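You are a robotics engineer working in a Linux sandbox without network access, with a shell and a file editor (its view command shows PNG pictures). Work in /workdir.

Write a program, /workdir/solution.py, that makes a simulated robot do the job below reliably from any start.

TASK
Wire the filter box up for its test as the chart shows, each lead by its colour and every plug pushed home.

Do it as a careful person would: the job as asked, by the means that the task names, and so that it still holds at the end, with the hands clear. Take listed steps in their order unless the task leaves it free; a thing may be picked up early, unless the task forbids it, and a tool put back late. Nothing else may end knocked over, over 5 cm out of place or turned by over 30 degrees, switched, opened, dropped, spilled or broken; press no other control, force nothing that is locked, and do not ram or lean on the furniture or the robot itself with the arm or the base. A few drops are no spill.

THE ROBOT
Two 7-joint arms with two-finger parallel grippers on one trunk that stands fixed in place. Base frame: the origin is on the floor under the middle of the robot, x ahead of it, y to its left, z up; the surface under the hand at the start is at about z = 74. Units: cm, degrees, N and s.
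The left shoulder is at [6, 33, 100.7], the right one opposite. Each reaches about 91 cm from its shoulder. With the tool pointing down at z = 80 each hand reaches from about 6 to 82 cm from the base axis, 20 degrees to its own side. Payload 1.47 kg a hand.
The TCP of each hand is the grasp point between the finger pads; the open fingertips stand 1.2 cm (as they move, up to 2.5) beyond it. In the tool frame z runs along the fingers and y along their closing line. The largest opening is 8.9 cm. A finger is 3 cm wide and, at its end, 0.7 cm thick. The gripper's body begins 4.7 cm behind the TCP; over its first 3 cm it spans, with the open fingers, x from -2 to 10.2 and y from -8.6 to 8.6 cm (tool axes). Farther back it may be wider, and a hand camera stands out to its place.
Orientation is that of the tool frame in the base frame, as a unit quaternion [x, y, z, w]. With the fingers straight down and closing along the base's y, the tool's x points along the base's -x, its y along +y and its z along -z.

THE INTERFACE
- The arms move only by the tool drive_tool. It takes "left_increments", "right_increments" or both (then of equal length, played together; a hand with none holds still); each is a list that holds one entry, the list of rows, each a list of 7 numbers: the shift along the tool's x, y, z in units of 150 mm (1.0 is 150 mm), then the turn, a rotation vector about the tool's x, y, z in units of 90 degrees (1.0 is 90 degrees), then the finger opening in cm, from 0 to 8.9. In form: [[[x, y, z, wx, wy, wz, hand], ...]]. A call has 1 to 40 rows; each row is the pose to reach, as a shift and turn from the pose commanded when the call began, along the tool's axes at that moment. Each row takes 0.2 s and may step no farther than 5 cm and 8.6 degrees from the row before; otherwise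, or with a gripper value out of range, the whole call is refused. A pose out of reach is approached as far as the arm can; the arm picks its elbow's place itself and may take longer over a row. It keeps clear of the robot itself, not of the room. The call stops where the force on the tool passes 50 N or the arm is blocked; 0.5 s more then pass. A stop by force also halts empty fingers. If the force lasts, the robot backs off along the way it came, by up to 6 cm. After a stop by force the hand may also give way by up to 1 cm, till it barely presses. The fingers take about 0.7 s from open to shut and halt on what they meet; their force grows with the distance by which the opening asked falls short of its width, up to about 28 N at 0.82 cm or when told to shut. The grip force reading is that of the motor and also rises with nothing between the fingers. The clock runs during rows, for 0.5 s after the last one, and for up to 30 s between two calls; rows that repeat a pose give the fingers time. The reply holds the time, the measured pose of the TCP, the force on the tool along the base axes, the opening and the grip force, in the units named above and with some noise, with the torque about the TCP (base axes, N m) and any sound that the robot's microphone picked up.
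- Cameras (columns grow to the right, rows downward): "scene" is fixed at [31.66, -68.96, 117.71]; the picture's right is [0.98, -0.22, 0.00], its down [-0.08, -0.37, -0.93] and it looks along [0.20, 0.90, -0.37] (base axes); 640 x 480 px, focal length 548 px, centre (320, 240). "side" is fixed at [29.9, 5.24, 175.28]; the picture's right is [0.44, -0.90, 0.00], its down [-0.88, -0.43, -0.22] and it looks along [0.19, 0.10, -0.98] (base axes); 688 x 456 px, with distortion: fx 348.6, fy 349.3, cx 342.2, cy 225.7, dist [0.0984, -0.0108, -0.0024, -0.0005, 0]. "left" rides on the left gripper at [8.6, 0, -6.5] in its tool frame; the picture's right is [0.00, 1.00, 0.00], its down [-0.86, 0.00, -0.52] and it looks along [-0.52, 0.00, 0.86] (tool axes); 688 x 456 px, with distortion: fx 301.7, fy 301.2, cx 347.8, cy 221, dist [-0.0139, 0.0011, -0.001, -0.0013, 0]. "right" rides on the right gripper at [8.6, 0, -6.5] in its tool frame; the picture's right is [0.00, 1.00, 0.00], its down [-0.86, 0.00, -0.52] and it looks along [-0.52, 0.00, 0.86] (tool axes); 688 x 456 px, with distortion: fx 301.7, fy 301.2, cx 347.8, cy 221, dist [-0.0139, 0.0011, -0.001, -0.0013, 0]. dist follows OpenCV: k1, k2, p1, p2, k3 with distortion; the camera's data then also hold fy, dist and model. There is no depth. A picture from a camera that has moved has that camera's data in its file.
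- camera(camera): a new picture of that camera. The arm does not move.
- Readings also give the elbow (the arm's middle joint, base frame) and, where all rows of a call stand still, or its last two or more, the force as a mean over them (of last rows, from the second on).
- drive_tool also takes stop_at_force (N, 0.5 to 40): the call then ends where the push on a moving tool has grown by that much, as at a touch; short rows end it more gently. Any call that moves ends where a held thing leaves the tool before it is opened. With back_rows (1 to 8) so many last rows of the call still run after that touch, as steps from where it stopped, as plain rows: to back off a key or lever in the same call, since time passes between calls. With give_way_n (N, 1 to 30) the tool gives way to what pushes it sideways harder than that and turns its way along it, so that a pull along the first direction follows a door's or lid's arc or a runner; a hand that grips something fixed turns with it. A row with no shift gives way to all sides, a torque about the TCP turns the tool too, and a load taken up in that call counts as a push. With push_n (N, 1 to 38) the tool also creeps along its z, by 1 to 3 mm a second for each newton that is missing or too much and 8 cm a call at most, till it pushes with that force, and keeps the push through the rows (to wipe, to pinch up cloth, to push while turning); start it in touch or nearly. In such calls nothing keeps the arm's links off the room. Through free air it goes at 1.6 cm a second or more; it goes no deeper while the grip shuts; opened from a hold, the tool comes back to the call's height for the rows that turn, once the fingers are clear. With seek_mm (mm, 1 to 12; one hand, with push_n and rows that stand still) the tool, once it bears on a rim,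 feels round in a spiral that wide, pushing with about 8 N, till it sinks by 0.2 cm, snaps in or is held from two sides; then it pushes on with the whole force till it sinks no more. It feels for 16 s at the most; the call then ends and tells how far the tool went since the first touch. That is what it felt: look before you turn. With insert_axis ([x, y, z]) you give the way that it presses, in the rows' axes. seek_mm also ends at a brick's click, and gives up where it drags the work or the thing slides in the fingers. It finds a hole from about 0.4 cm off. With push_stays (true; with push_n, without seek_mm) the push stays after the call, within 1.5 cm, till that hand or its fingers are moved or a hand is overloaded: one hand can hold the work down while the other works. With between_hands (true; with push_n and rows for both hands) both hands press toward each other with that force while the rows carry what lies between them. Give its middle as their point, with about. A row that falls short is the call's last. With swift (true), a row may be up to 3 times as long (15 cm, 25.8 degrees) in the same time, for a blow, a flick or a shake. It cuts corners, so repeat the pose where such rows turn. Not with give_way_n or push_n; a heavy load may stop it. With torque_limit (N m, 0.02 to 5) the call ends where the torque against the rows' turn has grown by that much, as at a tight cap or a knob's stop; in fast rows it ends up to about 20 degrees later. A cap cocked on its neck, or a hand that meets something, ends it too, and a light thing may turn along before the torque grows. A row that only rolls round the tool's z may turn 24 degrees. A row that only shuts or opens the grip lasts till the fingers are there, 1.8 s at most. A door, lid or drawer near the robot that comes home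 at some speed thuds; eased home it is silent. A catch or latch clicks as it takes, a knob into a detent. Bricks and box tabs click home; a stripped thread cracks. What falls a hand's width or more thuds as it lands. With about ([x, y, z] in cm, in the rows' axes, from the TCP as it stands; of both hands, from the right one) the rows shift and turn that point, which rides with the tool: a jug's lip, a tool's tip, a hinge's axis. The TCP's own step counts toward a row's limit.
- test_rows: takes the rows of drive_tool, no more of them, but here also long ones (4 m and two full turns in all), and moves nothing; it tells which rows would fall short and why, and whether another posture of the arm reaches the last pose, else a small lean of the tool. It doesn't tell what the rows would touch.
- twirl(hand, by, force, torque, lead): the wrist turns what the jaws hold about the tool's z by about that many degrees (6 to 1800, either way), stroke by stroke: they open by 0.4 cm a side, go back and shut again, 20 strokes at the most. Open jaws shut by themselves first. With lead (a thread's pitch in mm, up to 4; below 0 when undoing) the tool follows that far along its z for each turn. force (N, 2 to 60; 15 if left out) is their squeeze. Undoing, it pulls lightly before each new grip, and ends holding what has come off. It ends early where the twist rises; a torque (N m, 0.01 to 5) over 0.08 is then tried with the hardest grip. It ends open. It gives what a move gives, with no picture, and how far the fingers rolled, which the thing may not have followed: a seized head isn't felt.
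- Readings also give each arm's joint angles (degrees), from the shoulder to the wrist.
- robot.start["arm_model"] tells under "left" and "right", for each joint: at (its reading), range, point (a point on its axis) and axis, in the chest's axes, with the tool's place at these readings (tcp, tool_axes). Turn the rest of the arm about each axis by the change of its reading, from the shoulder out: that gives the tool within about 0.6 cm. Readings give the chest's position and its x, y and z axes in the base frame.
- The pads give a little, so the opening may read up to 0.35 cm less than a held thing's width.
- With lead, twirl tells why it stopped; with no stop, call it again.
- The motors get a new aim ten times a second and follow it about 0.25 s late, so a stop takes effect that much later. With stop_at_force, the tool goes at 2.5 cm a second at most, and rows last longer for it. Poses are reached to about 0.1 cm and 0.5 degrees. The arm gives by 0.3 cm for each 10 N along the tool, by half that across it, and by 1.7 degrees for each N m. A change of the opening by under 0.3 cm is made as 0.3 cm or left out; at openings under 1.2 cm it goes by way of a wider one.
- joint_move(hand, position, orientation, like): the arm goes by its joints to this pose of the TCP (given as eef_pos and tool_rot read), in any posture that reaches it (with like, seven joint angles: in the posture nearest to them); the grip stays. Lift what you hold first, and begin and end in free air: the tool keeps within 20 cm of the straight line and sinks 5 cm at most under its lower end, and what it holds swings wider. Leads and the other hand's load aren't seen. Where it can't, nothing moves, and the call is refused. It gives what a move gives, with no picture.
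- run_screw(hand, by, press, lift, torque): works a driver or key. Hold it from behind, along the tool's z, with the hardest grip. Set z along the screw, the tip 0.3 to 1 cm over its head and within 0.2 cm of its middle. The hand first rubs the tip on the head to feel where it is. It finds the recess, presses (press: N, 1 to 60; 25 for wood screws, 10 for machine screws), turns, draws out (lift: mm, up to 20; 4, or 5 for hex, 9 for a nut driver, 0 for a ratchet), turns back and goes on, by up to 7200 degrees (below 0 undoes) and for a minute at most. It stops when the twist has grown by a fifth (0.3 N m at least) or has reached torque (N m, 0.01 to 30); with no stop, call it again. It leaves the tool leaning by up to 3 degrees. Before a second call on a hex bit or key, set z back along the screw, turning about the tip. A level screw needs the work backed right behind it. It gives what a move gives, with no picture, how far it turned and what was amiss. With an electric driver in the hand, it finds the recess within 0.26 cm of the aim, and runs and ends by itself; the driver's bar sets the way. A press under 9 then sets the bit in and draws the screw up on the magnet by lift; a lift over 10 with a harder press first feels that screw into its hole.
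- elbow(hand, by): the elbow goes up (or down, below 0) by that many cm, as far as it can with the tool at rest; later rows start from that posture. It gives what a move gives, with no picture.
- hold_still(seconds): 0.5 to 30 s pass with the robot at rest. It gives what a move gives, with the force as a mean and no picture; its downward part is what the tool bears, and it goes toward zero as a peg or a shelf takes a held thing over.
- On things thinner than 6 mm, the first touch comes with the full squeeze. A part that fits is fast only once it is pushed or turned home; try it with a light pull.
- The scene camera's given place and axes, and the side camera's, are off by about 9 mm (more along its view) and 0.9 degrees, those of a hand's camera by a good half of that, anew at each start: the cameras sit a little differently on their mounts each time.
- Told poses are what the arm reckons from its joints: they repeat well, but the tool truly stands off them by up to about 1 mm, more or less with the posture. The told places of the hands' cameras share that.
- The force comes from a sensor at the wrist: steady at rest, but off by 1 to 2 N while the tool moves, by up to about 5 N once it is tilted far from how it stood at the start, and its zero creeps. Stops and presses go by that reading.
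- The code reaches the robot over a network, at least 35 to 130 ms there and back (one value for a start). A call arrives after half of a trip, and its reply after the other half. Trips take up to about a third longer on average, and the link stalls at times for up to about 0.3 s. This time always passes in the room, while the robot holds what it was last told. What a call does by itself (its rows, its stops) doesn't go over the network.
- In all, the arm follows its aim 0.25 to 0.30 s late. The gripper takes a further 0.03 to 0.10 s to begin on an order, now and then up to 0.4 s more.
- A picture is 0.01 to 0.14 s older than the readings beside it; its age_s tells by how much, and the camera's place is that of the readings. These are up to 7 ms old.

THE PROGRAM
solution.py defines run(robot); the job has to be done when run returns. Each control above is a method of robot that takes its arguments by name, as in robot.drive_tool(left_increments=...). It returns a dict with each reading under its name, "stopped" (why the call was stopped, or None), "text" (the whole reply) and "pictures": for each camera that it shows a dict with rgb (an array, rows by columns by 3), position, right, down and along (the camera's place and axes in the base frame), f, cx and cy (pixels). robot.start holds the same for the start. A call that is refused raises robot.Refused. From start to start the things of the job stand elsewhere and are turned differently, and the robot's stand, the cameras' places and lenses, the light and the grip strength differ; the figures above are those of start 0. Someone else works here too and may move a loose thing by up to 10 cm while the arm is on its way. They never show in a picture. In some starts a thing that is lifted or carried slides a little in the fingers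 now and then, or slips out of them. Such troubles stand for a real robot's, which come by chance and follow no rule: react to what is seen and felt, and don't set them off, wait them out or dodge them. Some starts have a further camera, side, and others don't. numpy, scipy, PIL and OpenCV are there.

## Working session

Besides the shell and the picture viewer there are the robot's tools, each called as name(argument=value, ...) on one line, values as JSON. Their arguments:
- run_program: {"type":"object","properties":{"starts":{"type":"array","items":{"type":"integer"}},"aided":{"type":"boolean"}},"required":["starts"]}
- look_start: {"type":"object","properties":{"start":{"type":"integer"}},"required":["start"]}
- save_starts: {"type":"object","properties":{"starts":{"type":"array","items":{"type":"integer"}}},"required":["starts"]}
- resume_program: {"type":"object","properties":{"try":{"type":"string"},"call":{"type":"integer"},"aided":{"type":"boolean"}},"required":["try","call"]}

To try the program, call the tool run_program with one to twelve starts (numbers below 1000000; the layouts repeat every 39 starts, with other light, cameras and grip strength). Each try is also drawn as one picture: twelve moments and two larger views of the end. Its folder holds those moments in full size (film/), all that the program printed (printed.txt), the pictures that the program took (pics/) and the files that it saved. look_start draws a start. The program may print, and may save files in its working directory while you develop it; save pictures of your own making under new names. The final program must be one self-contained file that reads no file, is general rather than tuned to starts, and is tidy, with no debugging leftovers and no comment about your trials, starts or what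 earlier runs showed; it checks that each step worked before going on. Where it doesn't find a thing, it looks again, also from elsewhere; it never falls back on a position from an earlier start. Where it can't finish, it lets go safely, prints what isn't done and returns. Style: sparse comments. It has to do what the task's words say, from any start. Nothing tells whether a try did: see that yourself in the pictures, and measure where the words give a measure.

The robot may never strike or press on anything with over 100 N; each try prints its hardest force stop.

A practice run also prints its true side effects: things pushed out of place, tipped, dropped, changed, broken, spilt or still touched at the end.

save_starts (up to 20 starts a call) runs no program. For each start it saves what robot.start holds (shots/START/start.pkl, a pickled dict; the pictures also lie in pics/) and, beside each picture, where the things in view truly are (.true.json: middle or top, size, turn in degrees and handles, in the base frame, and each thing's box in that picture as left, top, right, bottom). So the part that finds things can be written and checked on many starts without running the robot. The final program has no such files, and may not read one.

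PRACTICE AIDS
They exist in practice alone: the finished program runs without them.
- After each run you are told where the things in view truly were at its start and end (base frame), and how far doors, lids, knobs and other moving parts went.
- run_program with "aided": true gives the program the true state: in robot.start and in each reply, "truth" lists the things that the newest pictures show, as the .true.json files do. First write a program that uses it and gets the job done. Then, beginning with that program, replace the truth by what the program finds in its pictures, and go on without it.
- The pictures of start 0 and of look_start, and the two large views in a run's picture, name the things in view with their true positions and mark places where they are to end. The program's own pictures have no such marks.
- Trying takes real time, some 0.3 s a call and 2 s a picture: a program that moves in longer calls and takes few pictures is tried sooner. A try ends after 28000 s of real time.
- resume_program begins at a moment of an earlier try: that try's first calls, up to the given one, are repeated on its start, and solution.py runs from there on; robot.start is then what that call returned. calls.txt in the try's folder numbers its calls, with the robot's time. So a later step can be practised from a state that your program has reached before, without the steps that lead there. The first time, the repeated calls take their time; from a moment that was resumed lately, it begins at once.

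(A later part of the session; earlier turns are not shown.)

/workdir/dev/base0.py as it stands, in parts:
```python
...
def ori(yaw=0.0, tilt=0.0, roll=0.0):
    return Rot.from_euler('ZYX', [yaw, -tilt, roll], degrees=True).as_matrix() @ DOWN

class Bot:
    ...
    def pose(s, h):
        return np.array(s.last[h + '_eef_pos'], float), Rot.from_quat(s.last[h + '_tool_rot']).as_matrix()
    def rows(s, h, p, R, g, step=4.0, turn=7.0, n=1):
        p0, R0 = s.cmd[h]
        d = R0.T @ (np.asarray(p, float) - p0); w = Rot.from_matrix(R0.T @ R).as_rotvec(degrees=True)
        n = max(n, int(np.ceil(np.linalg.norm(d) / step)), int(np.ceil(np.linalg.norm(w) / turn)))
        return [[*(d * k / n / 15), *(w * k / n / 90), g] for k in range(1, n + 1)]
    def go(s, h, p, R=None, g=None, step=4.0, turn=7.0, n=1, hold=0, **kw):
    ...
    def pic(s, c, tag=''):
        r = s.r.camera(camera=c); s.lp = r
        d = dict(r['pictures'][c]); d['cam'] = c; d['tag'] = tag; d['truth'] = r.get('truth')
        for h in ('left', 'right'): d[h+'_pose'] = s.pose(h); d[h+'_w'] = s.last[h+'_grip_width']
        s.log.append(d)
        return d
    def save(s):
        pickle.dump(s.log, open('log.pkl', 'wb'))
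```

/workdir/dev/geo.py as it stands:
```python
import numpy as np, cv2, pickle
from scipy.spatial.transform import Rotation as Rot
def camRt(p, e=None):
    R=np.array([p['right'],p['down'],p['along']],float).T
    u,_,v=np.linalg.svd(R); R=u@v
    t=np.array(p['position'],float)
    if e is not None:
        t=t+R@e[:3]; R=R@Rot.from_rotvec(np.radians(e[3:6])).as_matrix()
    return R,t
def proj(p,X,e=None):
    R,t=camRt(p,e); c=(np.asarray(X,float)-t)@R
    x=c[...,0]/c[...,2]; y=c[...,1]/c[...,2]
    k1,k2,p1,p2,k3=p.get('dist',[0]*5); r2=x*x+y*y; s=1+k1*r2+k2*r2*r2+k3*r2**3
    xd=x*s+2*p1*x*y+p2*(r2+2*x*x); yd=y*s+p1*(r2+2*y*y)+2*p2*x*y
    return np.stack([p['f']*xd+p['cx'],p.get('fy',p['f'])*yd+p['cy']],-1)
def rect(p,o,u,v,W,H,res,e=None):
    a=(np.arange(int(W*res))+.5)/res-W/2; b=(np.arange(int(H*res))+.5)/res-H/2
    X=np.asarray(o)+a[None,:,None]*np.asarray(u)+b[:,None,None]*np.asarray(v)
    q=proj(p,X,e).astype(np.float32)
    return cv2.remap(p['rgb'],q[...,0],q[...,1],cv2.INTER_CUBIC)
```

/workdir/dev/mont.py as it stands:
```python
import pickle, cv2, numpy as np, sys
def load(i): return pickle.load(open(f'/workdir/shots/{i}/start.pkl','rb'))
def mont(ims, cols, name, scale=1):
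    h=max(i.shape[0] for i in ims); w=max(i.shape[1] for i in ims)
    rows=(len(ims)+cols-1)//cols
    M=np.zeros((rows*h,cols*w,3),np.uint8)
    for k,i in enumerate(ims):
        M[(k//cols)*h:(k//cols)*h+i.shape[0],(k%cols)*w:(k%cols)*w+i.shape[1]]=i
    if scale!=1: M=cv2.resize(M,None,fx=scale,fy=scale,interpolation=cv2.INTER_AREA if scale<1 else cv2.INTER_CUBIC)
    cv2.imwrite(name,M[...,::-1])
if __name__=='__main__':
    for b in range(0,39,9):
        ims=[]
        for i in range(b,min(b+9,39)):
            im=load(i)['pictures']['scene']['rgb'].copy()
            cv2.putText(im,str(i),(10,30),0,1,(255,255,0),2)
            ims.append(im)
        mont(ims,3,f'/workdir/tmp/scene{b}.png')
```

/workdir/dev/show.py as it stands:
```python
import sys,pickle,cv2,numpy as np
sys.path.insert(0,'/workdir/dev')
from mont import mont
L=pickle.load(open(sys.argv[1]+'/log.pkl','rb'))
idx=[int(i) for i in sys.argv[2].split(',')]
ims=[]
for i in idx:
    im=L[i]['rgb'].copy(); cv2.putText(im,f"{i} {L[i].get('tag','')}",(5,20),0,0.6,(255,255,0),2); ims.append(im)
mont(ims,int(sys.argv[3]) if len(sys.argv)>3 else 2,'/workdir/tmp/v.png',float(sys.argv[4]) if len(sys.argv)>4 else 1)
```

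```bash
cd /workdir; cat > dev/e5.py <<'E'
def note(b): return [l[:90] for l in b.last['text'].split(chr(10)) if not l.startswith(('left_','right_','left j','right j','chest','clock'))]
def both(b,L,R):
    n=max(len(b.rows('left',*L,8.9)),len(b.rows('right',*R,8.9)))
    b.last=b.r.drive_tool(left_increments=[[[float(v) for v in r] for r in b.rows('left',*L,8.9,n=n)]],right_increments=[[[float(v) for v in r] for r in b.rows('right',*R,8.9,n=n)]])
    for h,T in (('left',L),('right',R)):
        b.cmd[h]=b.pose(h); e=np.linalg.norm(b.cmd[h][0]-T[0]); a=np.degrees(Rot.from_matrix(b.cmd[h][1].T@T[1]).magnitude())
        if e>.3 or a>1: print('short',h,T[0],e,a,note(b))
def u(yaw): return np.array([np.cos(np.radians(yaw)),np.sin(np.radians(yaw)),0])
def tcp_for(F, yaw, dz=0):
    R=ori(yaw,20); return np.array(F)-1.9*u(yaw)+[0,0,dz]-2.45*R[:,2],R
def run(robot):
    b = Bot(robot); b.v=False
    both(b,([38,17,98],ori(0,17)),([38,-17,98],ori(0,17)))
    b.pic('left','over'); b.pic('right','over')
    T={}
    for p in b.log:
        for t in p['truth']: T[t['name']]=t
    sc=T['oscilloscope']['centre']; px=round(sc[0]-5.55); fy=sc[1]+18
    both(b,([px-22,fy-6,116],ori(0,45)),([36,min(-25,fy-38),100],ori(0,20))); b.pic('left','chart')
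    for yaw,tilt,roll,back,z in ((0,20,0,13,87),(32,20,0,14,86),(-15,8,-12,12,88),(0,36,0,11,85),(5,16,15,14,86)):
        both(b,([px-back,fy-2-yaw*.2,z],ori(yaw,tilt,roll)),([px-back,fy-31+yaw*.2,z],ori(-yaw,tilt,-roll)))
        b.pic('left','cal'); b.pic('right','cal')
    def sock(name,off):
        t=T[name]; yaw=t['yaw']+90; c=np.array(t['centre']); d=6.0 if t['size'][1]<12.5 else 5.55
        return np.r_[(c-d*u(yaw)+off*u(yaw+90))[:2],78.2],yaw
    F,O,G,P='filter box','oscilloscope','signal generator','power unit'
    plan=[('yellow',F,0,1),('yellow',O,5.6,0),('blue',O,-5.6,1),('blue',G,-3,0),('green',F,-4.8,1),('green',G,4,0),('red',P,0,1),('red',F,4.8,0)]
    park={'left':([36,36,100],ori(10,20)),'right':([36,-36,100],ori(-10,20))}
    both(b,park['left'],park['right']); cur=None
    for col,box,off,first in plan:
        S,syaw=sock(box,off); h='left' if S[1]>0 else 'right'
        if cur and cur!=h: b.go(cur,*park[cur])
        cur=h
        b.go(h,[px-16,np.clip(S[1],-30,30),94],ori(0,8),g=8.9); p=b.pic(h,'find '+col)
        for t in p['truth']: T[t['name']]=t
        S,syaw=sock(box,off)
        C=[t for t in p['truth'] if t['name']==col+' plug' and t['centre'][2]<77]
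        if not C: print('no plug',col); continue
        t=max(C,key=lambda t:t['centre'][1]); c=np.array(t['centre']); yaw=t['yaw']+90
        Fp=c+(1.4 if col=='red' else 1.2)*u(yaw); p,R=tcp_for(np.r_[Fp[:2],74.7],yaw)
        b.go(h,p+[0,0,6],R,g=2.8); t=[q for q in b.pic(h,'above '+col)['truth'] if q['name']==col+' plug']
        t=min(t,key=lambda q:np.linalg.norm(q['centre']-c))
        if np.linalg.norm(t['centre']-c)>.3:
            print('moved',c,t); c=np.array(t['centre']); yaw=t['yaw']+90
            Fp=c+(1.4 if col=='red' else 1.2)*u(yaw); p,R=tcp_for(np.r_[Fp[:2],74.7],yaw); b.go(h,p+[0,0,6],R)
        b.go(h,p+[0,0,1.8],R); b.go(h,p-[0,0,.6],R,step=.3,stop_at_force=3)
        z=b.pose(h)[0][2]; p0=p.copy(); p[2]=z+.22; b.go(h,p,R); b.pic(h,'open '+col); b.go(h,p,R,g=0,hold=2); b.pic(h,'shut '+col)
        w=b.last[h+'_grip_width'],b.last[h+'_grasp_force']; dz=p[2]-p0[2]
        b.go(h,p+[0,0,6]-1.5*u(0),R); n1=note(b)
        q,R=tcp_for(S,syaw,dz); a=u(syaw)
        b.go(h,q-5*a+[0,0,2.5]+1.0*u(syaw+90),R,step=2.5); n1+=note(b); b.pic(h,'look '+col)
        b.go(h,q-3.5*a,R); n1+=note(b); t2=[(q['centre'],q['yaw'],q['tilt']) for q in b.pic(h,'pre '+col)['truth'] if q['name']==col+' plug' and q['centre'][2]>77 and q['centre'][0]<S[0]-3]
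        b.go(h,q-1.6*a,R); t0=b.last['clock']
        b.go(h,q-1.6*a,R,n=3,push_n=20,seek_mm=6,insert_axis=[float(v) for v in R.T@a]); n2=note(b)
        print(col,h,c,yaw,t['tilt'],'dz %.2f'%dz,w,n1,S.round(1),t2,(b.pose(h)[0]-q).round(2),round(b.last['clock']-t0,1),n2[:-1])
        p=b.pose(h)[0]; b.go(h,p,g=2.8,hold=1); b.go(h,p+[0,0,5]-2*a); b.pic(h,'out '+col)
    both(b,([px-18,fy-2,95],ori(0,15)),([px-18,fy-32,95],ori(0,15))); b.pic('left','end'); b.pic('right','end')
    b.save()
E
cat dev/base0.py dev/e5.py > solution.py
```

```text
(no output)
```

run_program(starts=[27,4,13], aided=true)

```text
start 27: the program ran to its end; ended at 244 s after 188 calls; force stops 0; side effects: none; picture: runs/009_start27/film.png
truly, at the start (base frame, cm): red lead middle [30.7, 27.6, 74.3]; red plug middle [43.1, 30.6, 74.7], turned -93.0 degrees; red plug middle [42.7, 23.4, 74.7], turned -93.0 degrees; yellow lead middle [32.8, 1.6, 74.4]; yellow plug middle [44.4, 7.1, 74.7], turned -82.0 degrees; yellow plug middle [45.7, 0.0, 74.7], turned -85.0 degrees; green lead middle [30.9, -3.1, 74.4]; green plug middle [43.2, -5.8, 74.7], turned -117.0 degrees; green plug middle [40.4, -12.0, 74.7], turned -117.0 degrees; blue lead middle [33.7, -19.7, 74.3]; blue plug middle [46.2, -16.6, 74.7], turned -92.0 degrees; blue plug middle [45.9, -23.8, 74.7], turned -92.0 degrees; power unit middle [55.2, 27.7, 78.2], turned -82.0 degrees; filter box middle [58.0, 14.0, 77.7], turned -90.0 degrees; oscilloscope middle [57.5, -4.0, 80.7], turned -90.0 degrees; signal generator middle [57.5, -22.5, 78.7], turned -90.0 degrees
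truly, at the end (base frame, cm): red lead middle [38.0, 22.5, 75.8]; red plug middle [49.7, 27.0, 78.1], turned -84.0 degrees; red plug middle [50.1, 19.2, 78.1], turned -90.0 degrees; yellow lead middle [38.7, 8.2, 76.3]; yellow plug middle [50.6, 14.5, 78.2], turned -92.0 degrees; yellow plug middle [50.8, 1.5, 78.2], turned -90.0 degrees; green lead middle [35.3, 3.4, 75.1]; green plug middle [50.2, 9.7, 78.2], turned -92.0 degrees; green plug middle [40.5, -12.0, 74.7], turned -137.0 degrees; blue lead middle [39.0, -17.8, 76.1]; blue plug middle [50.9, -9.7, 78.2], turned -89.0 degrees; blue plug middle [50.9, -25.7, 78.2], turned -90.0 degrees; signal generator middle [57.6, -22.6, 78.7], turned -90.0 degrees; filter box middle [57.9, 14.2, 77.7], turned -92.0 degrees; oscilloscope middle [57.6, -4.0, 80.7], turned -90.0 degrees; power unit middle [57.6, 28.0, 78.2], turned -82.0 degrees
short left [38, 5.6, 86] 0.3449637662132082 0.7310743317138967 ['right hand out of reach, approached as far as the arm can: row 5 (row 5: the arm would mee']
short right [38, -10.6, 86] 1.090733698021658 1.952653877596864 ['right hand out of reach, approached as far as the arm can: row 5 (row 5: the arm would mee']
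short left [40, 15.0, 88] 0.45978255730290724 0.5464948771968248 []
short right [40, -20.0, 88] 0.6023288138550256 1.4421189145085018 []
yellow left [44.4  7.1 74.7] 8.0 90 dz 0.12 (1.4, 23.1) [] [52.  14.  78.2] [([47.2, 14.1, 78.1], -90.0, 90)] [0.35 0.02 0.16] 3.9 ['the left tool went since the first touch: [1.2, -0.02, 0.16]', 'heard: snap']
yellow left [45.8  0.  74.7] 11.0 90 dz 0.10 (1.4, 22.4) [] [52.   1.6 78.2] [([47.2, 1.6, 78.2], -90.0, 90)] [0.13 0.01 0.12] 3.5 ['the left tool went since the first touch: [0.99, -0.01, 0.13]', 'heard: snap']
blue right [ 46.2 -16.6  74.7] -2.0 90 dz 0.09 (1.4, 22.5) [] [52.  -9.6 78.2] [([47.3, -9.6, 78.3], -90.0, 90)] [ 0.21 -0.02  0.13] 4.1 ['the right tool went since the first touch: [1.19, 0.02, 0.17]', 'heard: snap']
blue right [ 46.  -23.7  74.7] -15.0 90 dz 0.08 (1.4, 23.2) [] [ 52.  -25.5  78.2] [([47.3, -25.5, 78.2], -90.0, 90)] [ 0.29 -0.12  0.13] 4.0 ['the right tool went since the first touch: [1.12, -0.07, 0.16]', 'heard: snap']
green left [46.1 -6.1 74.7] -45.0 88 dz 0.11 (1.4, 23.2) [] [52.1  9.2 78.2] [([47.3, 9.0, 78.1], -91.0, 90)] [-0.06  0.03  0.07] 5.1 ['the left tool went since the first touch: [1.23, 0.2, 0.21]']
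green right [ 40.5 -11.9  74.7] -45.0 90 dz 1.17 (0.0, 1.5) [] [ 52.  -18.5  78.2] [] [0.57 0.52 0.67] 18.4 []
red left [43.1 30.6 74.7] -3.0 90 dz 0.09 (1.4, 23.2) [] [49.3 26.9 78.2] [([44.4, 26.2, 78.2], -82.0, 90)] [2.26 0.22 0.44] 13.4 ['the left tool went since the first touch: [3.07, 0.31, 0.45]']
red left [43.  23.1 74.7] 15.0 90 dz 0.08 (1.4, 22.2) [] [52.1 18.8 78.2] [([47.2, 18.8, 78.3], -90.0, 91)] [-0.49  0.51  0.12] 17.6 []
short right [34, -18.0, 95] 0.5209606511052446 1.473037814869592 []

start 4: the program ran to its end; ended at 186 s after 188 calls; force stops 0; side effects: none; picture: runs/009_start4/film.png
truly, at the start (base frame, cm): red lead middle [25.5, 11.8, 74.4]; red plug middle [38.5, 11.1, 74.7], turned -110.0 degrees; red plug middle [35.4, 4.5, 74.7], turned -106.0 degrees; yellow lead middle [33.5, 5.7, 74.3]; yellow plug middle [46.4, 6.8, 74.7], turned -101.0 degrees; yellow plug middle [45.0, -0.3, 74.7], turned -101.0 degrees; green lead middle [29.0, -12.4, 74.3]; green plug middle [39.9, -5.4, 74.7], turned -74.0 degrees; green plug middle [41.9, -12.3, 74.7], turned -74.0 degrees; blue lead middle [26.8, -22.6, 74.3]; blue plug middle [39.7, -21.3, 74.7], turned -101.0 degrees; blue plug middle [38.3, -28.4, 74.7], turned -101.0 degrees; filter box middle [58.0, 9.0, 77.7], turned -90.0 degrees; power unit middle [58.0, 21.5, 78.2], turned -90.0 degrees; oscilloscope middle [57.5, -9.0, 80.7], turned -90.0 degrees; signal generator middle [57.5, -27.5, 78.7], turned -90.0 degrees
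truly, at the end (base frame, cm): red lead middle [38.7, 17.9, 76.3]; red plug middle [50.6, 21.5, 78.3], turned -90.0 degrees; red plug middle [50.6, 13.8, 78.3], turned -90.0 degrees; yellow lead middle [38.9, 3.2, 76.0]; yellow plug middle [50.9, 9.0, 78.2], turned -90.0 degrees; yellow plug middle [50.9, -3.4, 78.2], turned -90.0 degrees; green lead middle [40.7, -9.6, 76.5]; green plug middle [50.9, 4.2, 78.2], turned -90.0 degrees; green plug middle [50.9, -23.5, 78.2], turned -90.0 degrees; blue lead middle [39.1, -22.5, 76.0]; blue plug middle [50.8, -14.6, 78.2], turned -90.0 degrees; blue plug middle [50.9, -30.5, 78.2], turned -90.0 degrees; signal generator middle [57.6, -27.5, 78.7], turned -90.0 degrees; filter box middle [58.1, 9.0, 77.7], turned -90.0 degrees; oscilloscope middle [57.6, -9.0, 80.7], turned -90.0 degrees; power unit middle [58.1, 21.5, 78.2], turned -90.0 degrees
short left [38, 0.5999999999999996, 86] 1.0200490184299975 2.2279518157800924 ['left hand out of reach, approached as far as the arm can: row 5 (row 5: the arm would meet']
short left [40, 10.0, 88] 0.49335585534175774 1.1946999181679905 []
short right [40, -25.0, 88] 0.3690528417449198 0.7475518438481527 []
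yellow left [46.4  6.8 74.7] -11.0 90 dz 0.11 (1.4, 27.1) [] [52.   9.  78.2] [([47.2, 9.1, 78.1], -89.0, 90)] [ 0.31 -0.06  0.1 ] 3.9 ['the left tool went since the first touch: [1.18, 0.01, 0.13]', 'heard: snap']
yellow right [45.  -0.3 74.7] -7.0 90 dz 0.07 (1.4, 28.3) [] [52.  -3.4 78.2] [([47.2, -3.4, 78.2], -90.0, 90)] [0.29 0.04 0.14] 4.0 ['the right tool went since the first touch: [1.47, 0.03, 0.18]', 'heard: snap']
blue right [ 39.7 -21.3  74.7] -11.0 90 dz 0.07 (1.4, 28.3) [] [ 52.  -14.6  78.2] [([47.3, -14.7, 78.3], -90.0, 90)] [0.19 0.02 0.12] 3.8 ['the right tool went since the first touch: [1.13, 0.03, 0.16]', 'heard: snap']
blue right [ 38.7 -28.6  74.7] -39.0 90 dz 0.08 (1.4, 28.0) [] [ 52.  -30.5  78.2] [([47.2, -30.6, 78.1], -90.0, 90)] [ 0.26 -0.08  0.18] 4.0 ['the right tool went since the first touch: [1.13, -0.05, 0.17]', 'heard: snap']
green left [39.9 -5.4 74.7] 16.0 90 dz 0.12 (1.4, 27.9) [] [52.1  4.2 78.2] [([47.4, 4.3, 78.2], -89.0, 90)] [ 0.12 -0.07  0.07] 3.4 ['the left tool went since the first touch: [1.02, 0.0, 0.14]', 'heard: snap']
green right [ 42.4 -12.3  74.7] -30.0 90 dz 0.08 (1.4, 27.8) [] [ 52.  -23.5  78.2] [([47.3, -23.6, 78.2], -91.0, 90)] [0.14 0.03 0.14] 3.9 ['the right tool went since the first touch: [1.1, 0.06, 0.12]', 'heard: snap']
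red left [38.5 11.1 74.7] -20.0 90 dz 0.10 (1.4, 28.0) [] [52.  21.5 78.2] [([47.1, 21.5, 78.2], -91.0, 90)] [ 0.14 -0.05  0.16] 3.6 ['the left tool went since the first touch: [0.99, -0.04, 0.15]', 'heard: snap']
red left [36.7  3.8 74.7] -44.0 89 dz 0.08 (1.4, 28.1) [] [52.1 13.8 78.2] [([47.3, 13.8, 78.2], -91.0, 89)] [ 0.02 -0.08  0.21] 3.9 ['the left tool went since the first touch: [0.88, -0.06, 0.19]', 'heard: snap']

start 13: the program ran to its end; ended at 193 s after 188 calls; force stops 0; side effects: none; picture: runs/009_start13/film.png
truly, at the start (base frame, cm): red lead middle [29.0, 27.6, 74.3]; red plug middle [41.4, 25.3, 74.7], turned -117.0 degrees; red plug middle [38.1, 18.9, 74.7], turned -117.0 degrees; yellow lead middle [32.1, 6.8, 74.3]; yellow plug middle [44.6, 9.8, 74.7], turned -93.0 degrees; yellow plug middle [44.3, 2.6, 74.7], turned -93.0 degrees; green lead middle [32.7, -5.5, 74.4]; green plug middle [45.3, -2.7, 74.7], turned -94.0 degrees; green plug middle [44.8, -9.9, 74.7], turned -94.0 degrees; blue lead middle [32.5, -11.4, 74.3]; blue plug middle [44.3, -6.2, 74.7], turned -84.0 degrees; blue plug middle [45.2, -13.4, 74.7], turned -84.0 degrees; power unit middle [56.1, 27.5, 78.2], turned -87.0 degrees; filter box middle [58.0, 14.0, 77.7], turned -90.0 degrees; signal generator middle [57.5, -22.5, 78.7], turned -90.0 degrees; oscilloscope middle [57.5, -4.0, 80.7], turned -90.0 degrees
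truly, at the end (base frame, cm): red lead middle [38.7, 23.0, 76.3]; red plug middle [50.5, 27.3, 78.3], turned -87.0 degrees; red plug middle [50.6, 18.8, 78.3], turned -90.0 degrees; yellow lead middle [38.8, 7.9, 76.0]; yellow plug middle [50.9, 14.0, 78.2], turned -90.0 degrees; yellow plug middle [50.7, 1.4, 78.2], turned -89.0 degrees; green lead middle [40.3, -4.6, 76.3]; green plug middle [50.9, 9.2, 78.2], turned -90.0 degrees; green plug middle [50.1, -18.4, 78.1], turned -92.0 degrees; blue lead middle [42.5, -17.5, 77.5]; blue plug middle [50.8, -9.8, 78.2], turned -90.0 degrees; blue plug middle [50.9, -25.5, 78.2], turned -90.0 degrees; signal generator middle [57.6, -22.5, 78.7], turned -90.0 degrees; filter box middle [58.1, 14.0, 77.7], turned -90.0 degrees; oscilloscope middle [57.5, -4.1, 80.7], turned -89.0 degrees; power unit middle [57.9, 27.7, 78.2], turned -87.0 degrees
 far as the arm can: row 5 (row 5: the arm would meet']
short right [38, -10.6, 86] 0.3374907406137233 0.8076624376047741 ['left hand out of reach, approached as far as the arm can: row 5 (row 5: the arm would meet']
short left [40, 15.0, 88] 0.4949747468305835 1.088390335440936 []
short right [40, -20.0, 88] 0.39534794801541795 0.8826394441690167 []
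yellow left [44.6  9.8 74.7] -3.0 90 dz 0.10 (1.41, 27.7) [] [52.  14.  78.2] [([47.2, 14.1, 78.1], -90.0, 90)] [ 0.25 -0.04  0.12] 4.0 ['the left tool went since the first touch: [1.16, -0.01, 0.13]', 'heard: snap']
yellow left [44.4  2.6 74.7] -11.0 90 dz 0.08 (1.41, 28.1) [] [52.   1.6 78.2] [([47.2, 1.6, 78.2], -90.0, 90)] [ 0.18 -0.05  0.13] 3.6 ['the left tool went since the first touch: [1.08, -0.04, 0.16]', 'heard: snap']
blue right [44.3 -6.2 74.7] 6.0 90 dz 0.10 (1.41, 27.7) [] [52.  -9.6 78.2] [([47.3, -9.5, 78.2], -89.0, 90)] [ 0.25 -0.06  0.12] 3.7 ['the right tool went since the first touch: [1.5, -0.05, 0.17]', 'heard: snap']
blue right [ 45.4 -13.5  74.7] 16.0 90 dz 0.10 (1.41, 28.0) [] [ 52.  -25.5  78.2] [([47.3, -25.6, 78.2], -90.0, 91)] [ 0.24 -0.11  0.07] 3.5 ['the right tool went since the first touch: [1.1, -0.05, 0.14]', 'heard: snap']
green left [45.3 -2.8 74.7] -1.0 90 dz 0.07 (1.41, 28.2) [] [52.1  9.2 78.2] [([47.4, 9.2, 78.3], -90.0, 91)] [ 0.14 -0.04  0.11] 3.5 ['the left tool went since the first touch: [1.04, -0.03, 0.14]', 'heard: snap']
green right [ 45.1 -10.2  74.8] 8.0 85 dz 0.11 (1.41, 27.6) [] [ 52.  -18.5  78.2] [([47.3, -18.4, 78.3], -90.0, 84)] [-0.57  0.17  0.24] 4.2 ['the right tool went since the first touch: [0.74, 0.1, 0.23]']
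red left [41.4 25.3 74.7] -27.0 90 dz 0.07 (1.41, 27.6) [] [50.1 27.2 78.2] [([45.2, 27.0, 78.3], -87.0, 90)] [2.16 0.24 0.2 ] 6.1 ['the left tool went since the first touch: [2.92, 0.27, 0.19]', 'heard: snap']
red left [38.2 18.8 74.7] -27.0 90 dz 0.07 (1.41, 27.6) ['the left forearm leant on something, up to 61 N', 'hardest press of base, trunk or arm so far: 34 N', 'stops so far: 1', 'stopped in row 2 (left hand): the arm was blocked (forearm on something outside); the comm', 'hardest press of base, trunk or arm so far: 34 N', 'stops so far: 1', 'hardest press of base, trunk or arm so far: 34 N', 'stops so far: 1'] [52.1 18.8 78.2] [([47.2, 18.8, 78.3], -91.0, 90)] [ 0.08 -0.13  0.2 ] 7.5 ['the left tool went since the first touch: [0.86, -0.12, 0.23]', 'heard: snap', 'hardest press of base, trunk or arm so far: 34 N', 'stops so far: 1']
```

```bash
cd /workdir; python3 - <<'E'
import pickle
for r in ('009_start27','009_start13'):
    L=pickle.load(open(f'runs/{r}/log.pkl','rb')); print([(i,p['tag']) for i,p in enumerate(L) if p['tag'].startswith(('find','end','chart'))])
E
python3 dev/show.py runs/009_start27 2,41,44,45,47,48,49,50,61,66,68,69 3 0.85
```

```text
[(2, 'chart'), (13, 'find yellow'), (20, 'find yellow'), (27, 'find blue'), (34, 'find blue'), (41, 'find green'), (48, 'find green'), (55, 'find red'), (62, 'find red'), (69, 'end'), (70, 'end')]
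[(2, 'chart'), (13, 'find yellow'), (20, 'find yellow'), (27, 'find blue'), (34, 'find blue'), (41, 'find green'), (48, 'find green'), (55, 'find red'), (62, 'find red'), (69, 'end'), (70, 'end')]
```

View /workdir/tmp/v.png

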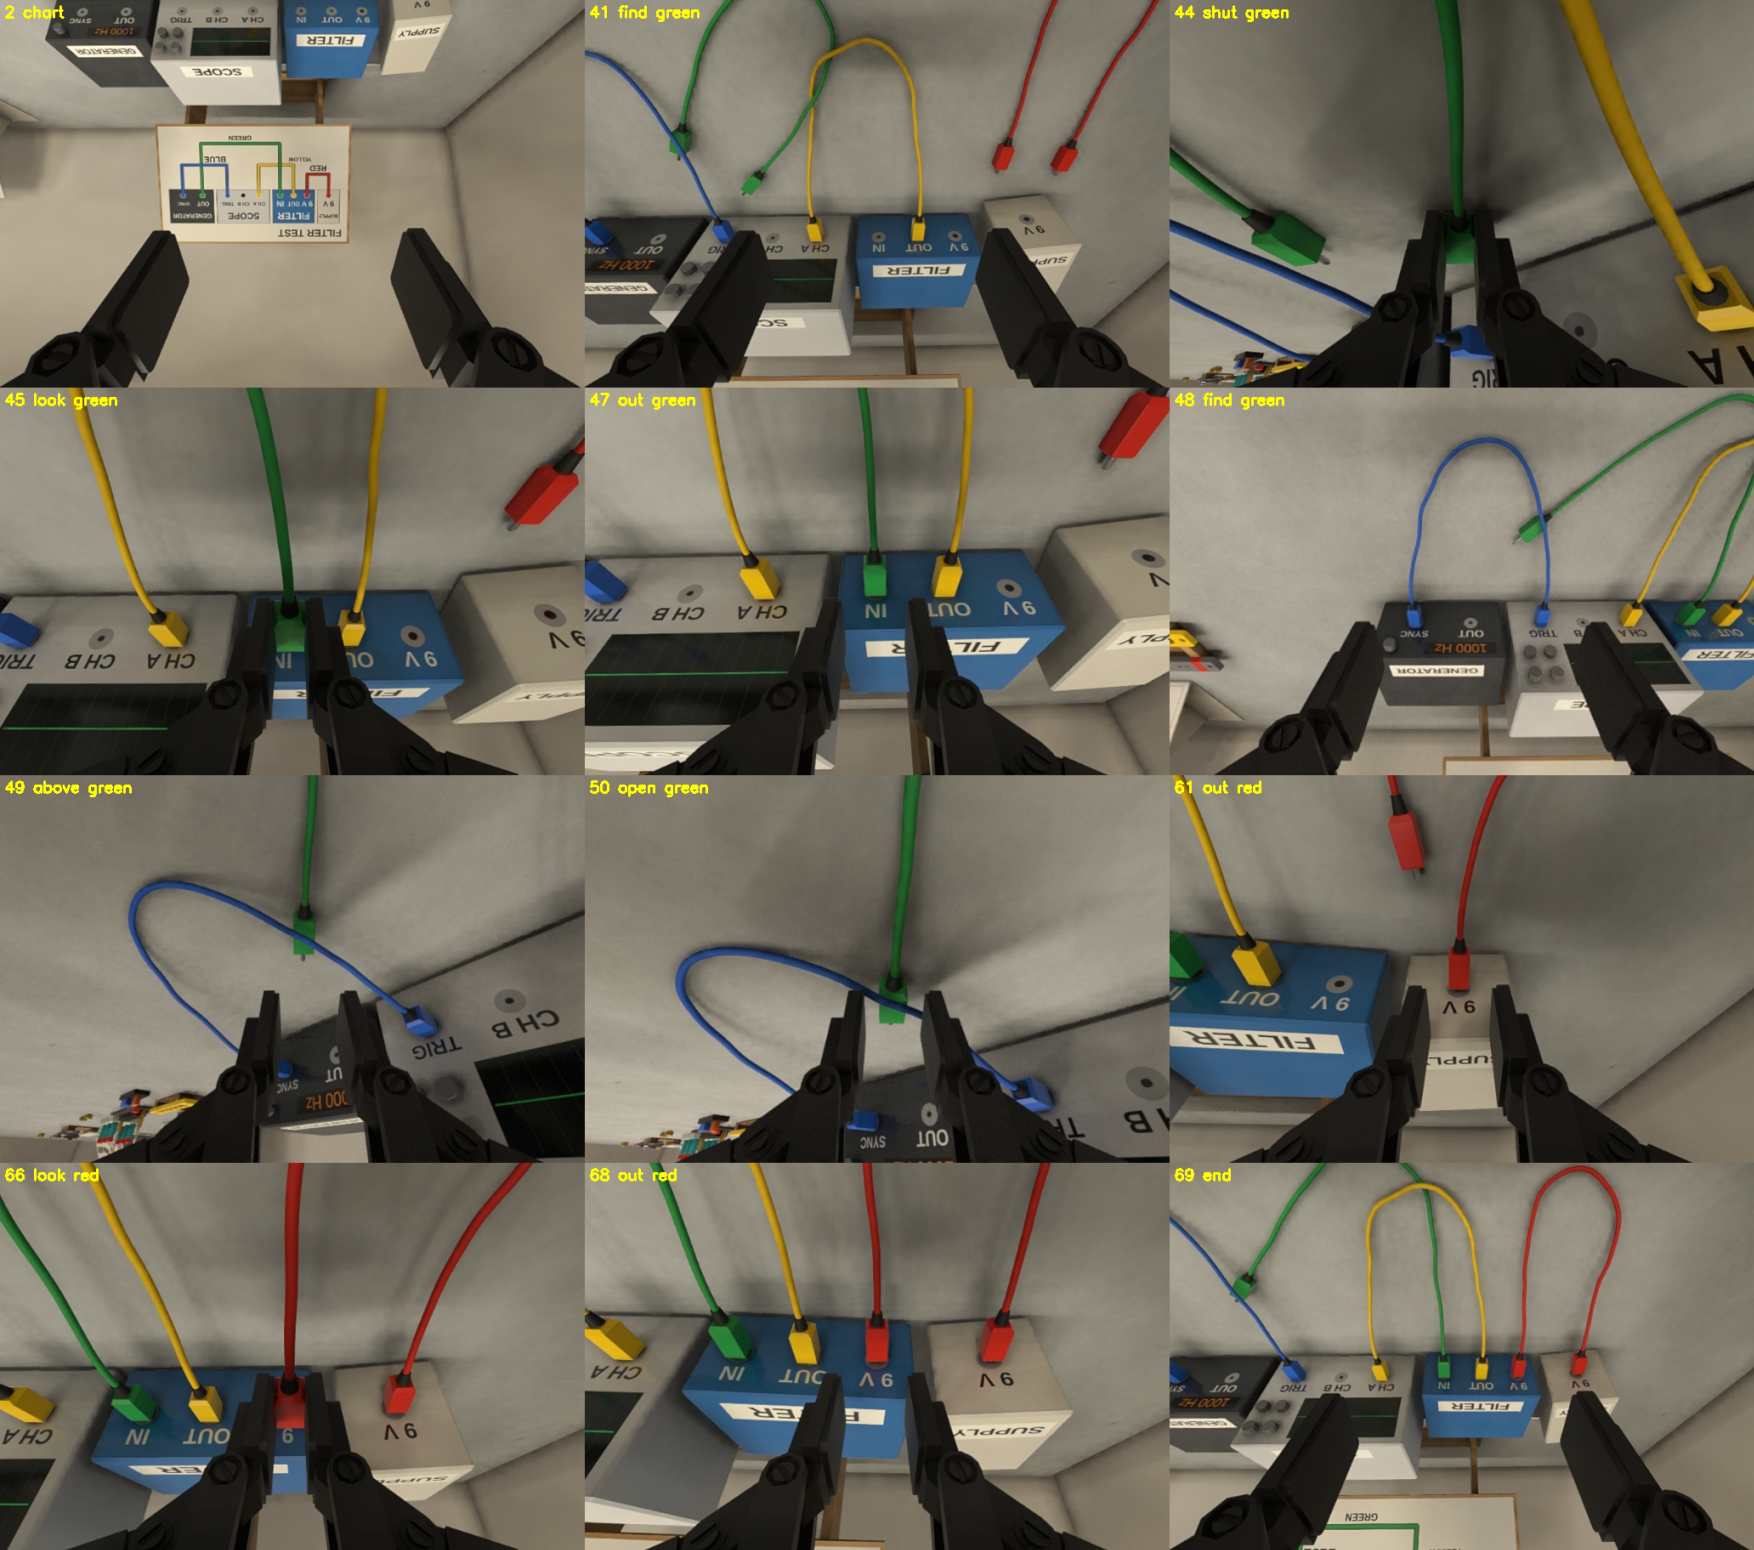

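View /workdir/runs/009_start13/film.png

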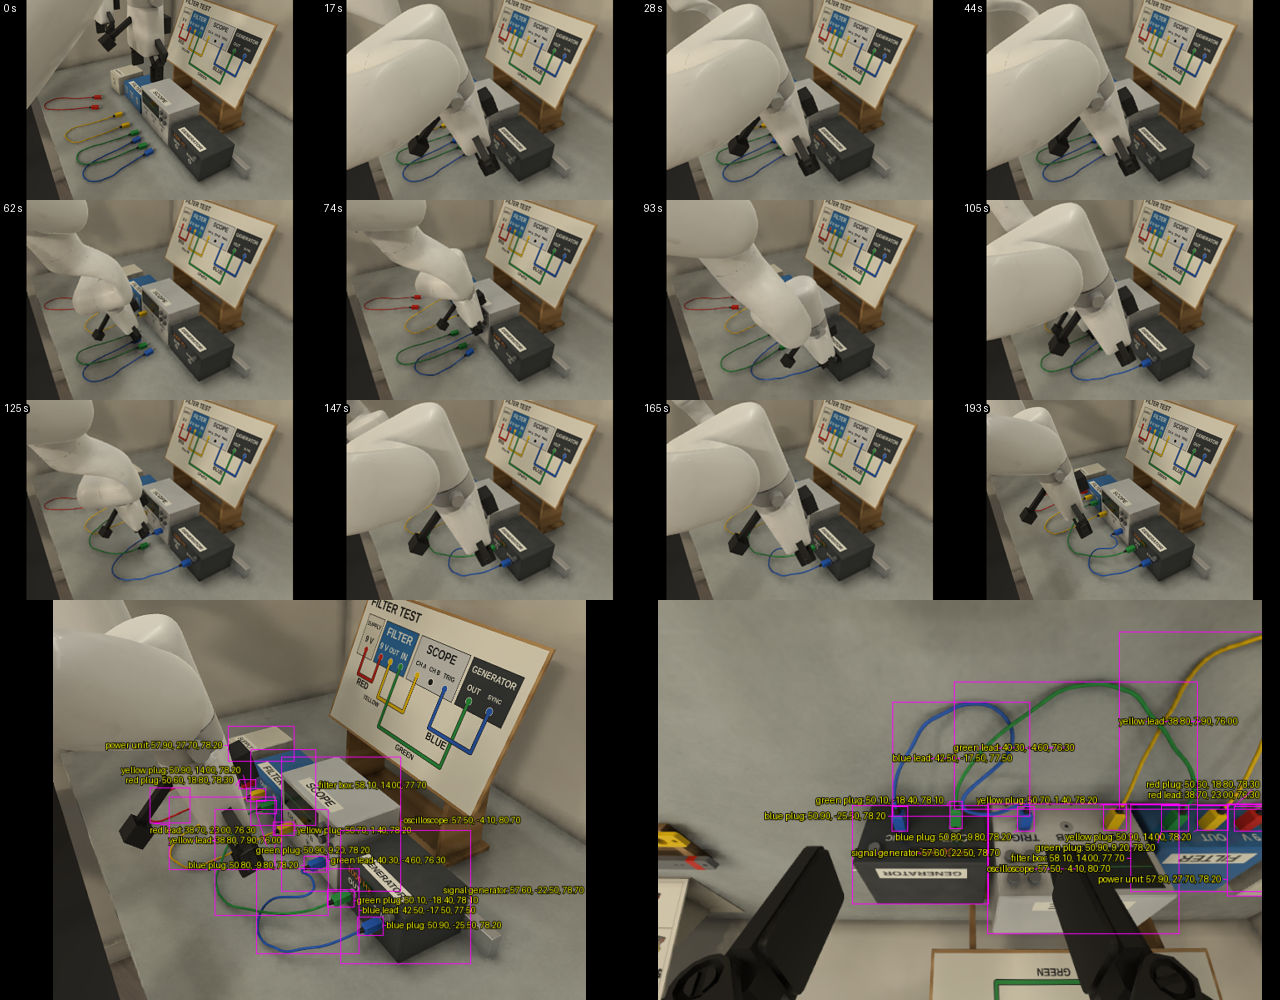

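```bash
cd /workdir; sed -n '164,184p' runs/009_start13/calls.txt | cut -c1-150; cat > dev/e6.py <<'E'
def run(robot):
    print(robot.start['text'])
    b = Bot(robot)
    b.pic('side'); b.pic('scene'); b.save()
E
cat dev/base0.py dev/e6.py > solution.py; cd dev; python3 - <<'E'
from mont import *
ims=[]
for i in (3,13,5,19,20,33):
    s=load(i); im=s['pictures']['side']['rgb'].copy(); cv2.putText(im,str(i),(10,30),0,1,(255,255,0),2); ims.append(im)
    print(i,s['pictures']['side']['position'],s['pictures']['scene']['position'],s['left_elbow'],s['right_elbow'])
mont(ims,3,'/workdir/tmp/v.png',.9)
E
```

```text
164 165.7 s drive_tool
165 165.7 s camera
166 167.3 s drive_tool
167 167.3 s camera
168 168.9 s drive_tool
169 168.9 s camera
170 169.9 s drive_tool
171 172.3 s drive_tool
172 173.1 s drive_tool
173 173.1 s camera
174 174.5 s drive_tool
175 174.5 s camera
176 177.9 s drive_tool
177 179.2 s drive_tool
178 179.3 s camera
179 180.5 s drive_tool
180 180.5 s camera
181 181.4 s drive_tool
182 188.9 s drive_tool
183 190.1 s drive_tool
184 191.1 s drive_tool
3 [ 23.16  -5.52 176.88] [ -0.29 -78.1  119.48] [9.11, 31.01, 130.19] [6.31, -48.0, 126.4]
13 [ -1.27 -24.26 202.51] [ 16.62 -67.16 137.1 ] [8.21, 39.49, 129.7] [9.21, -42.2, 128.8]
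5 [ 41.32  14.39 175.07] [ 26.57 -76.25 137.89] [4.01, 37.8, 130.01] [3.91, -51.32, 124.1]
19 [-1.2000e-01  2.3270e+01  2.0714e+02] [  1.91 -37.64 159.04] [1.72, 37.9, 129.71] [8.88, -41.81, 129.01]
20 [ 29.05  19.68 176.66] [  8.46 -61.27 116.25] [6.89, 28.4, 130.09] [11.99, -29.01, 129.6]
33 [ 16.92 -26.2  173.6 ] [  2.01 -85.25 108.05] [3.22, 35.69, 130.21] [7.0, -44.01, 128.29]
```

View /workdir/tmp/v.png

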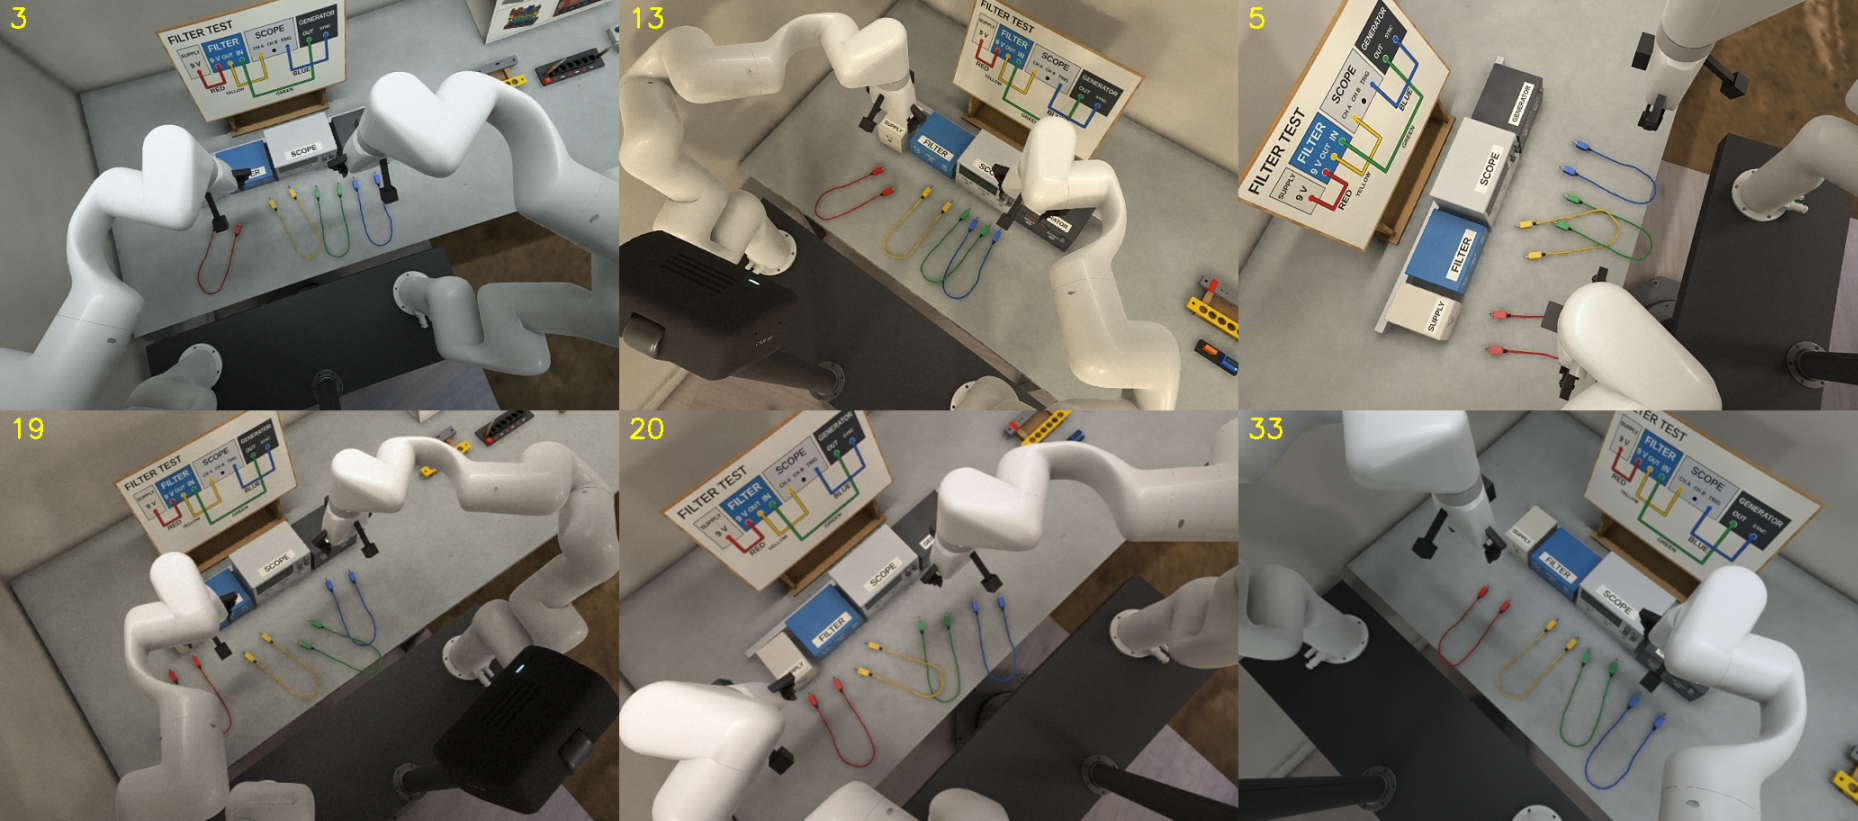

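resume_program(try="009_start13", call=176)

```text
start 13: the program ran to its end; ended at 178 s after 2 calls; force stops 0; side effects: rig red lead b is still touched; picture: runs/010_start13/film.png
truly, at the start (base frame, cm): red lead middle [29.0, 27.6, 74.3]; red plug middle [41.4, 25.3, 74.7], turned -117.0 degrees; red plug middle [38.1, 18.9, 74.7], turned -117.0 degrees; yellow lead middle [32.1, 6.8, 74.3]; yellow plug middle [44.6, 9.8, 74.7], turned -93.0 degrees; yellow plug middle [44.3, 2.6, 74.7], turned -93.0 degrees; green lead middle [32.7, -5.5, 74.4]; green plug middle [45.3, -2.7, 74.7], turned -94.0 degrees; green plug middle [44.8, -9.9, 74.7], turned -94.0 degrees; blue lead middle [32.5, -11.4, 74.3]; blue plug middle [44.3, -6.2, 74.7], turned -84.0 degrees; blue plug middle [45.2, -13.4, 74.7], turned -84.0 degrees; power unit middle [56.1, 27.5, 78.2], turned -87.0 degrees; filter box middle [58.0, 14.0, 77.7], turned -90.0 degrees; signal generator middle [57.5, -22.5, 78.7], turned -90.0 degrees; oscilloscope middle [57.5, -4.0, 80.7], turned -90.0 degrees
truly, at the end (base frame, cm): red lead middle [34.6, 28.8, 76.5]; red plug middle [50.5, 27.3, 78.3], turned -87.0 degrees; red plug middle [37.0, 18.7, 79.2], turned -118.0 degrees; yellow lead middle [38.8, 7.9, 76.0]; yellow plug middle [50.9, 14.0, 78.2], turned -90.0 degrees; yellow plug middle [50.7, 1.4, 78.2], turned -89.0 degrees; green lead middle [40.3, -4.6, 76.3]; green plug middle [50.9, 9.2, 78.2], turned -90.0 degrees; green plug middle [50.1, -18.4, 78.1], turned -92.0 degrees; blue lead middle [42.5, -17.5, 77.5]; blue plug middle [50.8, -9.8, 78.2], turned -90.0 degrees; blue plug middle [50.9, -25.5, 78.2], turned -90.0 degrees; filter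 box middle [58.1, 14.0, 77.7], turned -90.0 degrees; power unit middle [57.9, 27.7, 78.2], turned -87.0 degrees; oscilloscope middle [57.5, -4.1, 80.7], turned -89.0 degrees; signal generator middle [57.6, -22.5, 78.7], turned -90.0 degrees
clock: 177.9
left_eef_pos: [35.81, 19.35, 81.55]
left_tool_rot: [0.231, 0.957, -0.04, 0.169]
left_ft_force: [0.0, -0.3, 0.0]
left_ft_torque: [0.05, -0.01, 0.01]
left_grip_width: 1.41
left_grasp_force: 28.2
left_joint angles: [-105.4, 31.2, 112.8, 166.4, -74.8, 22.3, -131.6]
left_elbow: [7.09, 47.31, 126.8]
right_eef_pos: [36.07, -35.99, 100.05]
right_tool_rot: [0.087, 0.981, -0.015, 0.171]
right_ft_force: [-0.1, 1.2, -0.6]
right_ft_torque: [-0.18, -0.06, -0.06]
right_grip_width: 2.79
right_grasp_force: 0.0
right_joint angles: [23.0, -57.3, -21.8, 157.4, -27.9, 60.7, -151.9]
right_elbow: [-13.5, -43.39, 120.61]
left joints allow a turn about the tool's z of: [40.0, -360.0]
the left forearm leant on something, up to 61 N
chest position: [0.01, -0.01, 100.71]
chest axes: [[1.0, 0.0, 0.0], [0.0, 1.0, 0.0], [0.0, 0.0, 1.0]]
hardest press of base, trunk or arm so far: 34 N
stops so far: 1
stopped in row 2 (left hand): the arm was blocked (forearm on something outside); the commanded pose is now the measured one
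```

```bash
cd /workdir/dev; python3 - <<'E'
from mont import *
from geo import *
import json
ims=[]
for i,fy,px in ((3,4,52),(13,14,52),(5,4,62),(0,24,62),(10,9,67),(9,19,57)):
    s=load(i)
    im=rect(s['pictures']['left'],[55,30,74],[0,-1,0],[-1,0,0],100,80,6)
    for y in range(-20,81,10): cv2.line(im,((80-y)*6,0),((80-y)*6,480),(255,255,0),1); cv2.putText(im,str(y),((80-y)*6+2,470),0,.4,(255,255,0),1)
    for x in range(20,96,10): cv2.line(im,(0,(95-x)*6),(600,(95-x)*6),(0,255,255),1); cv2.putText(im,str(x),(2,(95-x)*6-2),0,.4,(0,255,255),1)
    cv2.putText(im,f'{i} fy={fy} px={px}',(10,20),0,.6,(255,0,0),2); ims.append(im)
mont(ims,3,'/workdir/tmp/v.png',1)
for i in range(39):
    s=load(i); print(i,s['left_elbow'][1],end=' | ')
E
```

```text
0 51.29 | 1 48.4 | 2 24.01 | 3 31.01 | 4 33.69 | 5 37.8 | 6 42.49 | 7 34.6 | 8 34.08 | 9 50.79 | 10 36.3 | 11 37.3 | 12 34.49 | 13 39.49 | 14 44.7 | 15 35.59 | 16 44.41 | 17 36.61 | 18 53.0 | 19 37.9 | 20 28.4 | 21 51.48 | 22 41.4 | 23 43.2 | 24 50.61 | 25 49.3 | 26 46.3 | 27 36.99 | 28 37.01 | 29 35.82 | 30 36.0 | 31 41.51 | 32 40.18 | 33 35.69 | 34 18.5 | 35 22.69 | 36 33.71 | 37 42.49 | 38 41.2 | 
```

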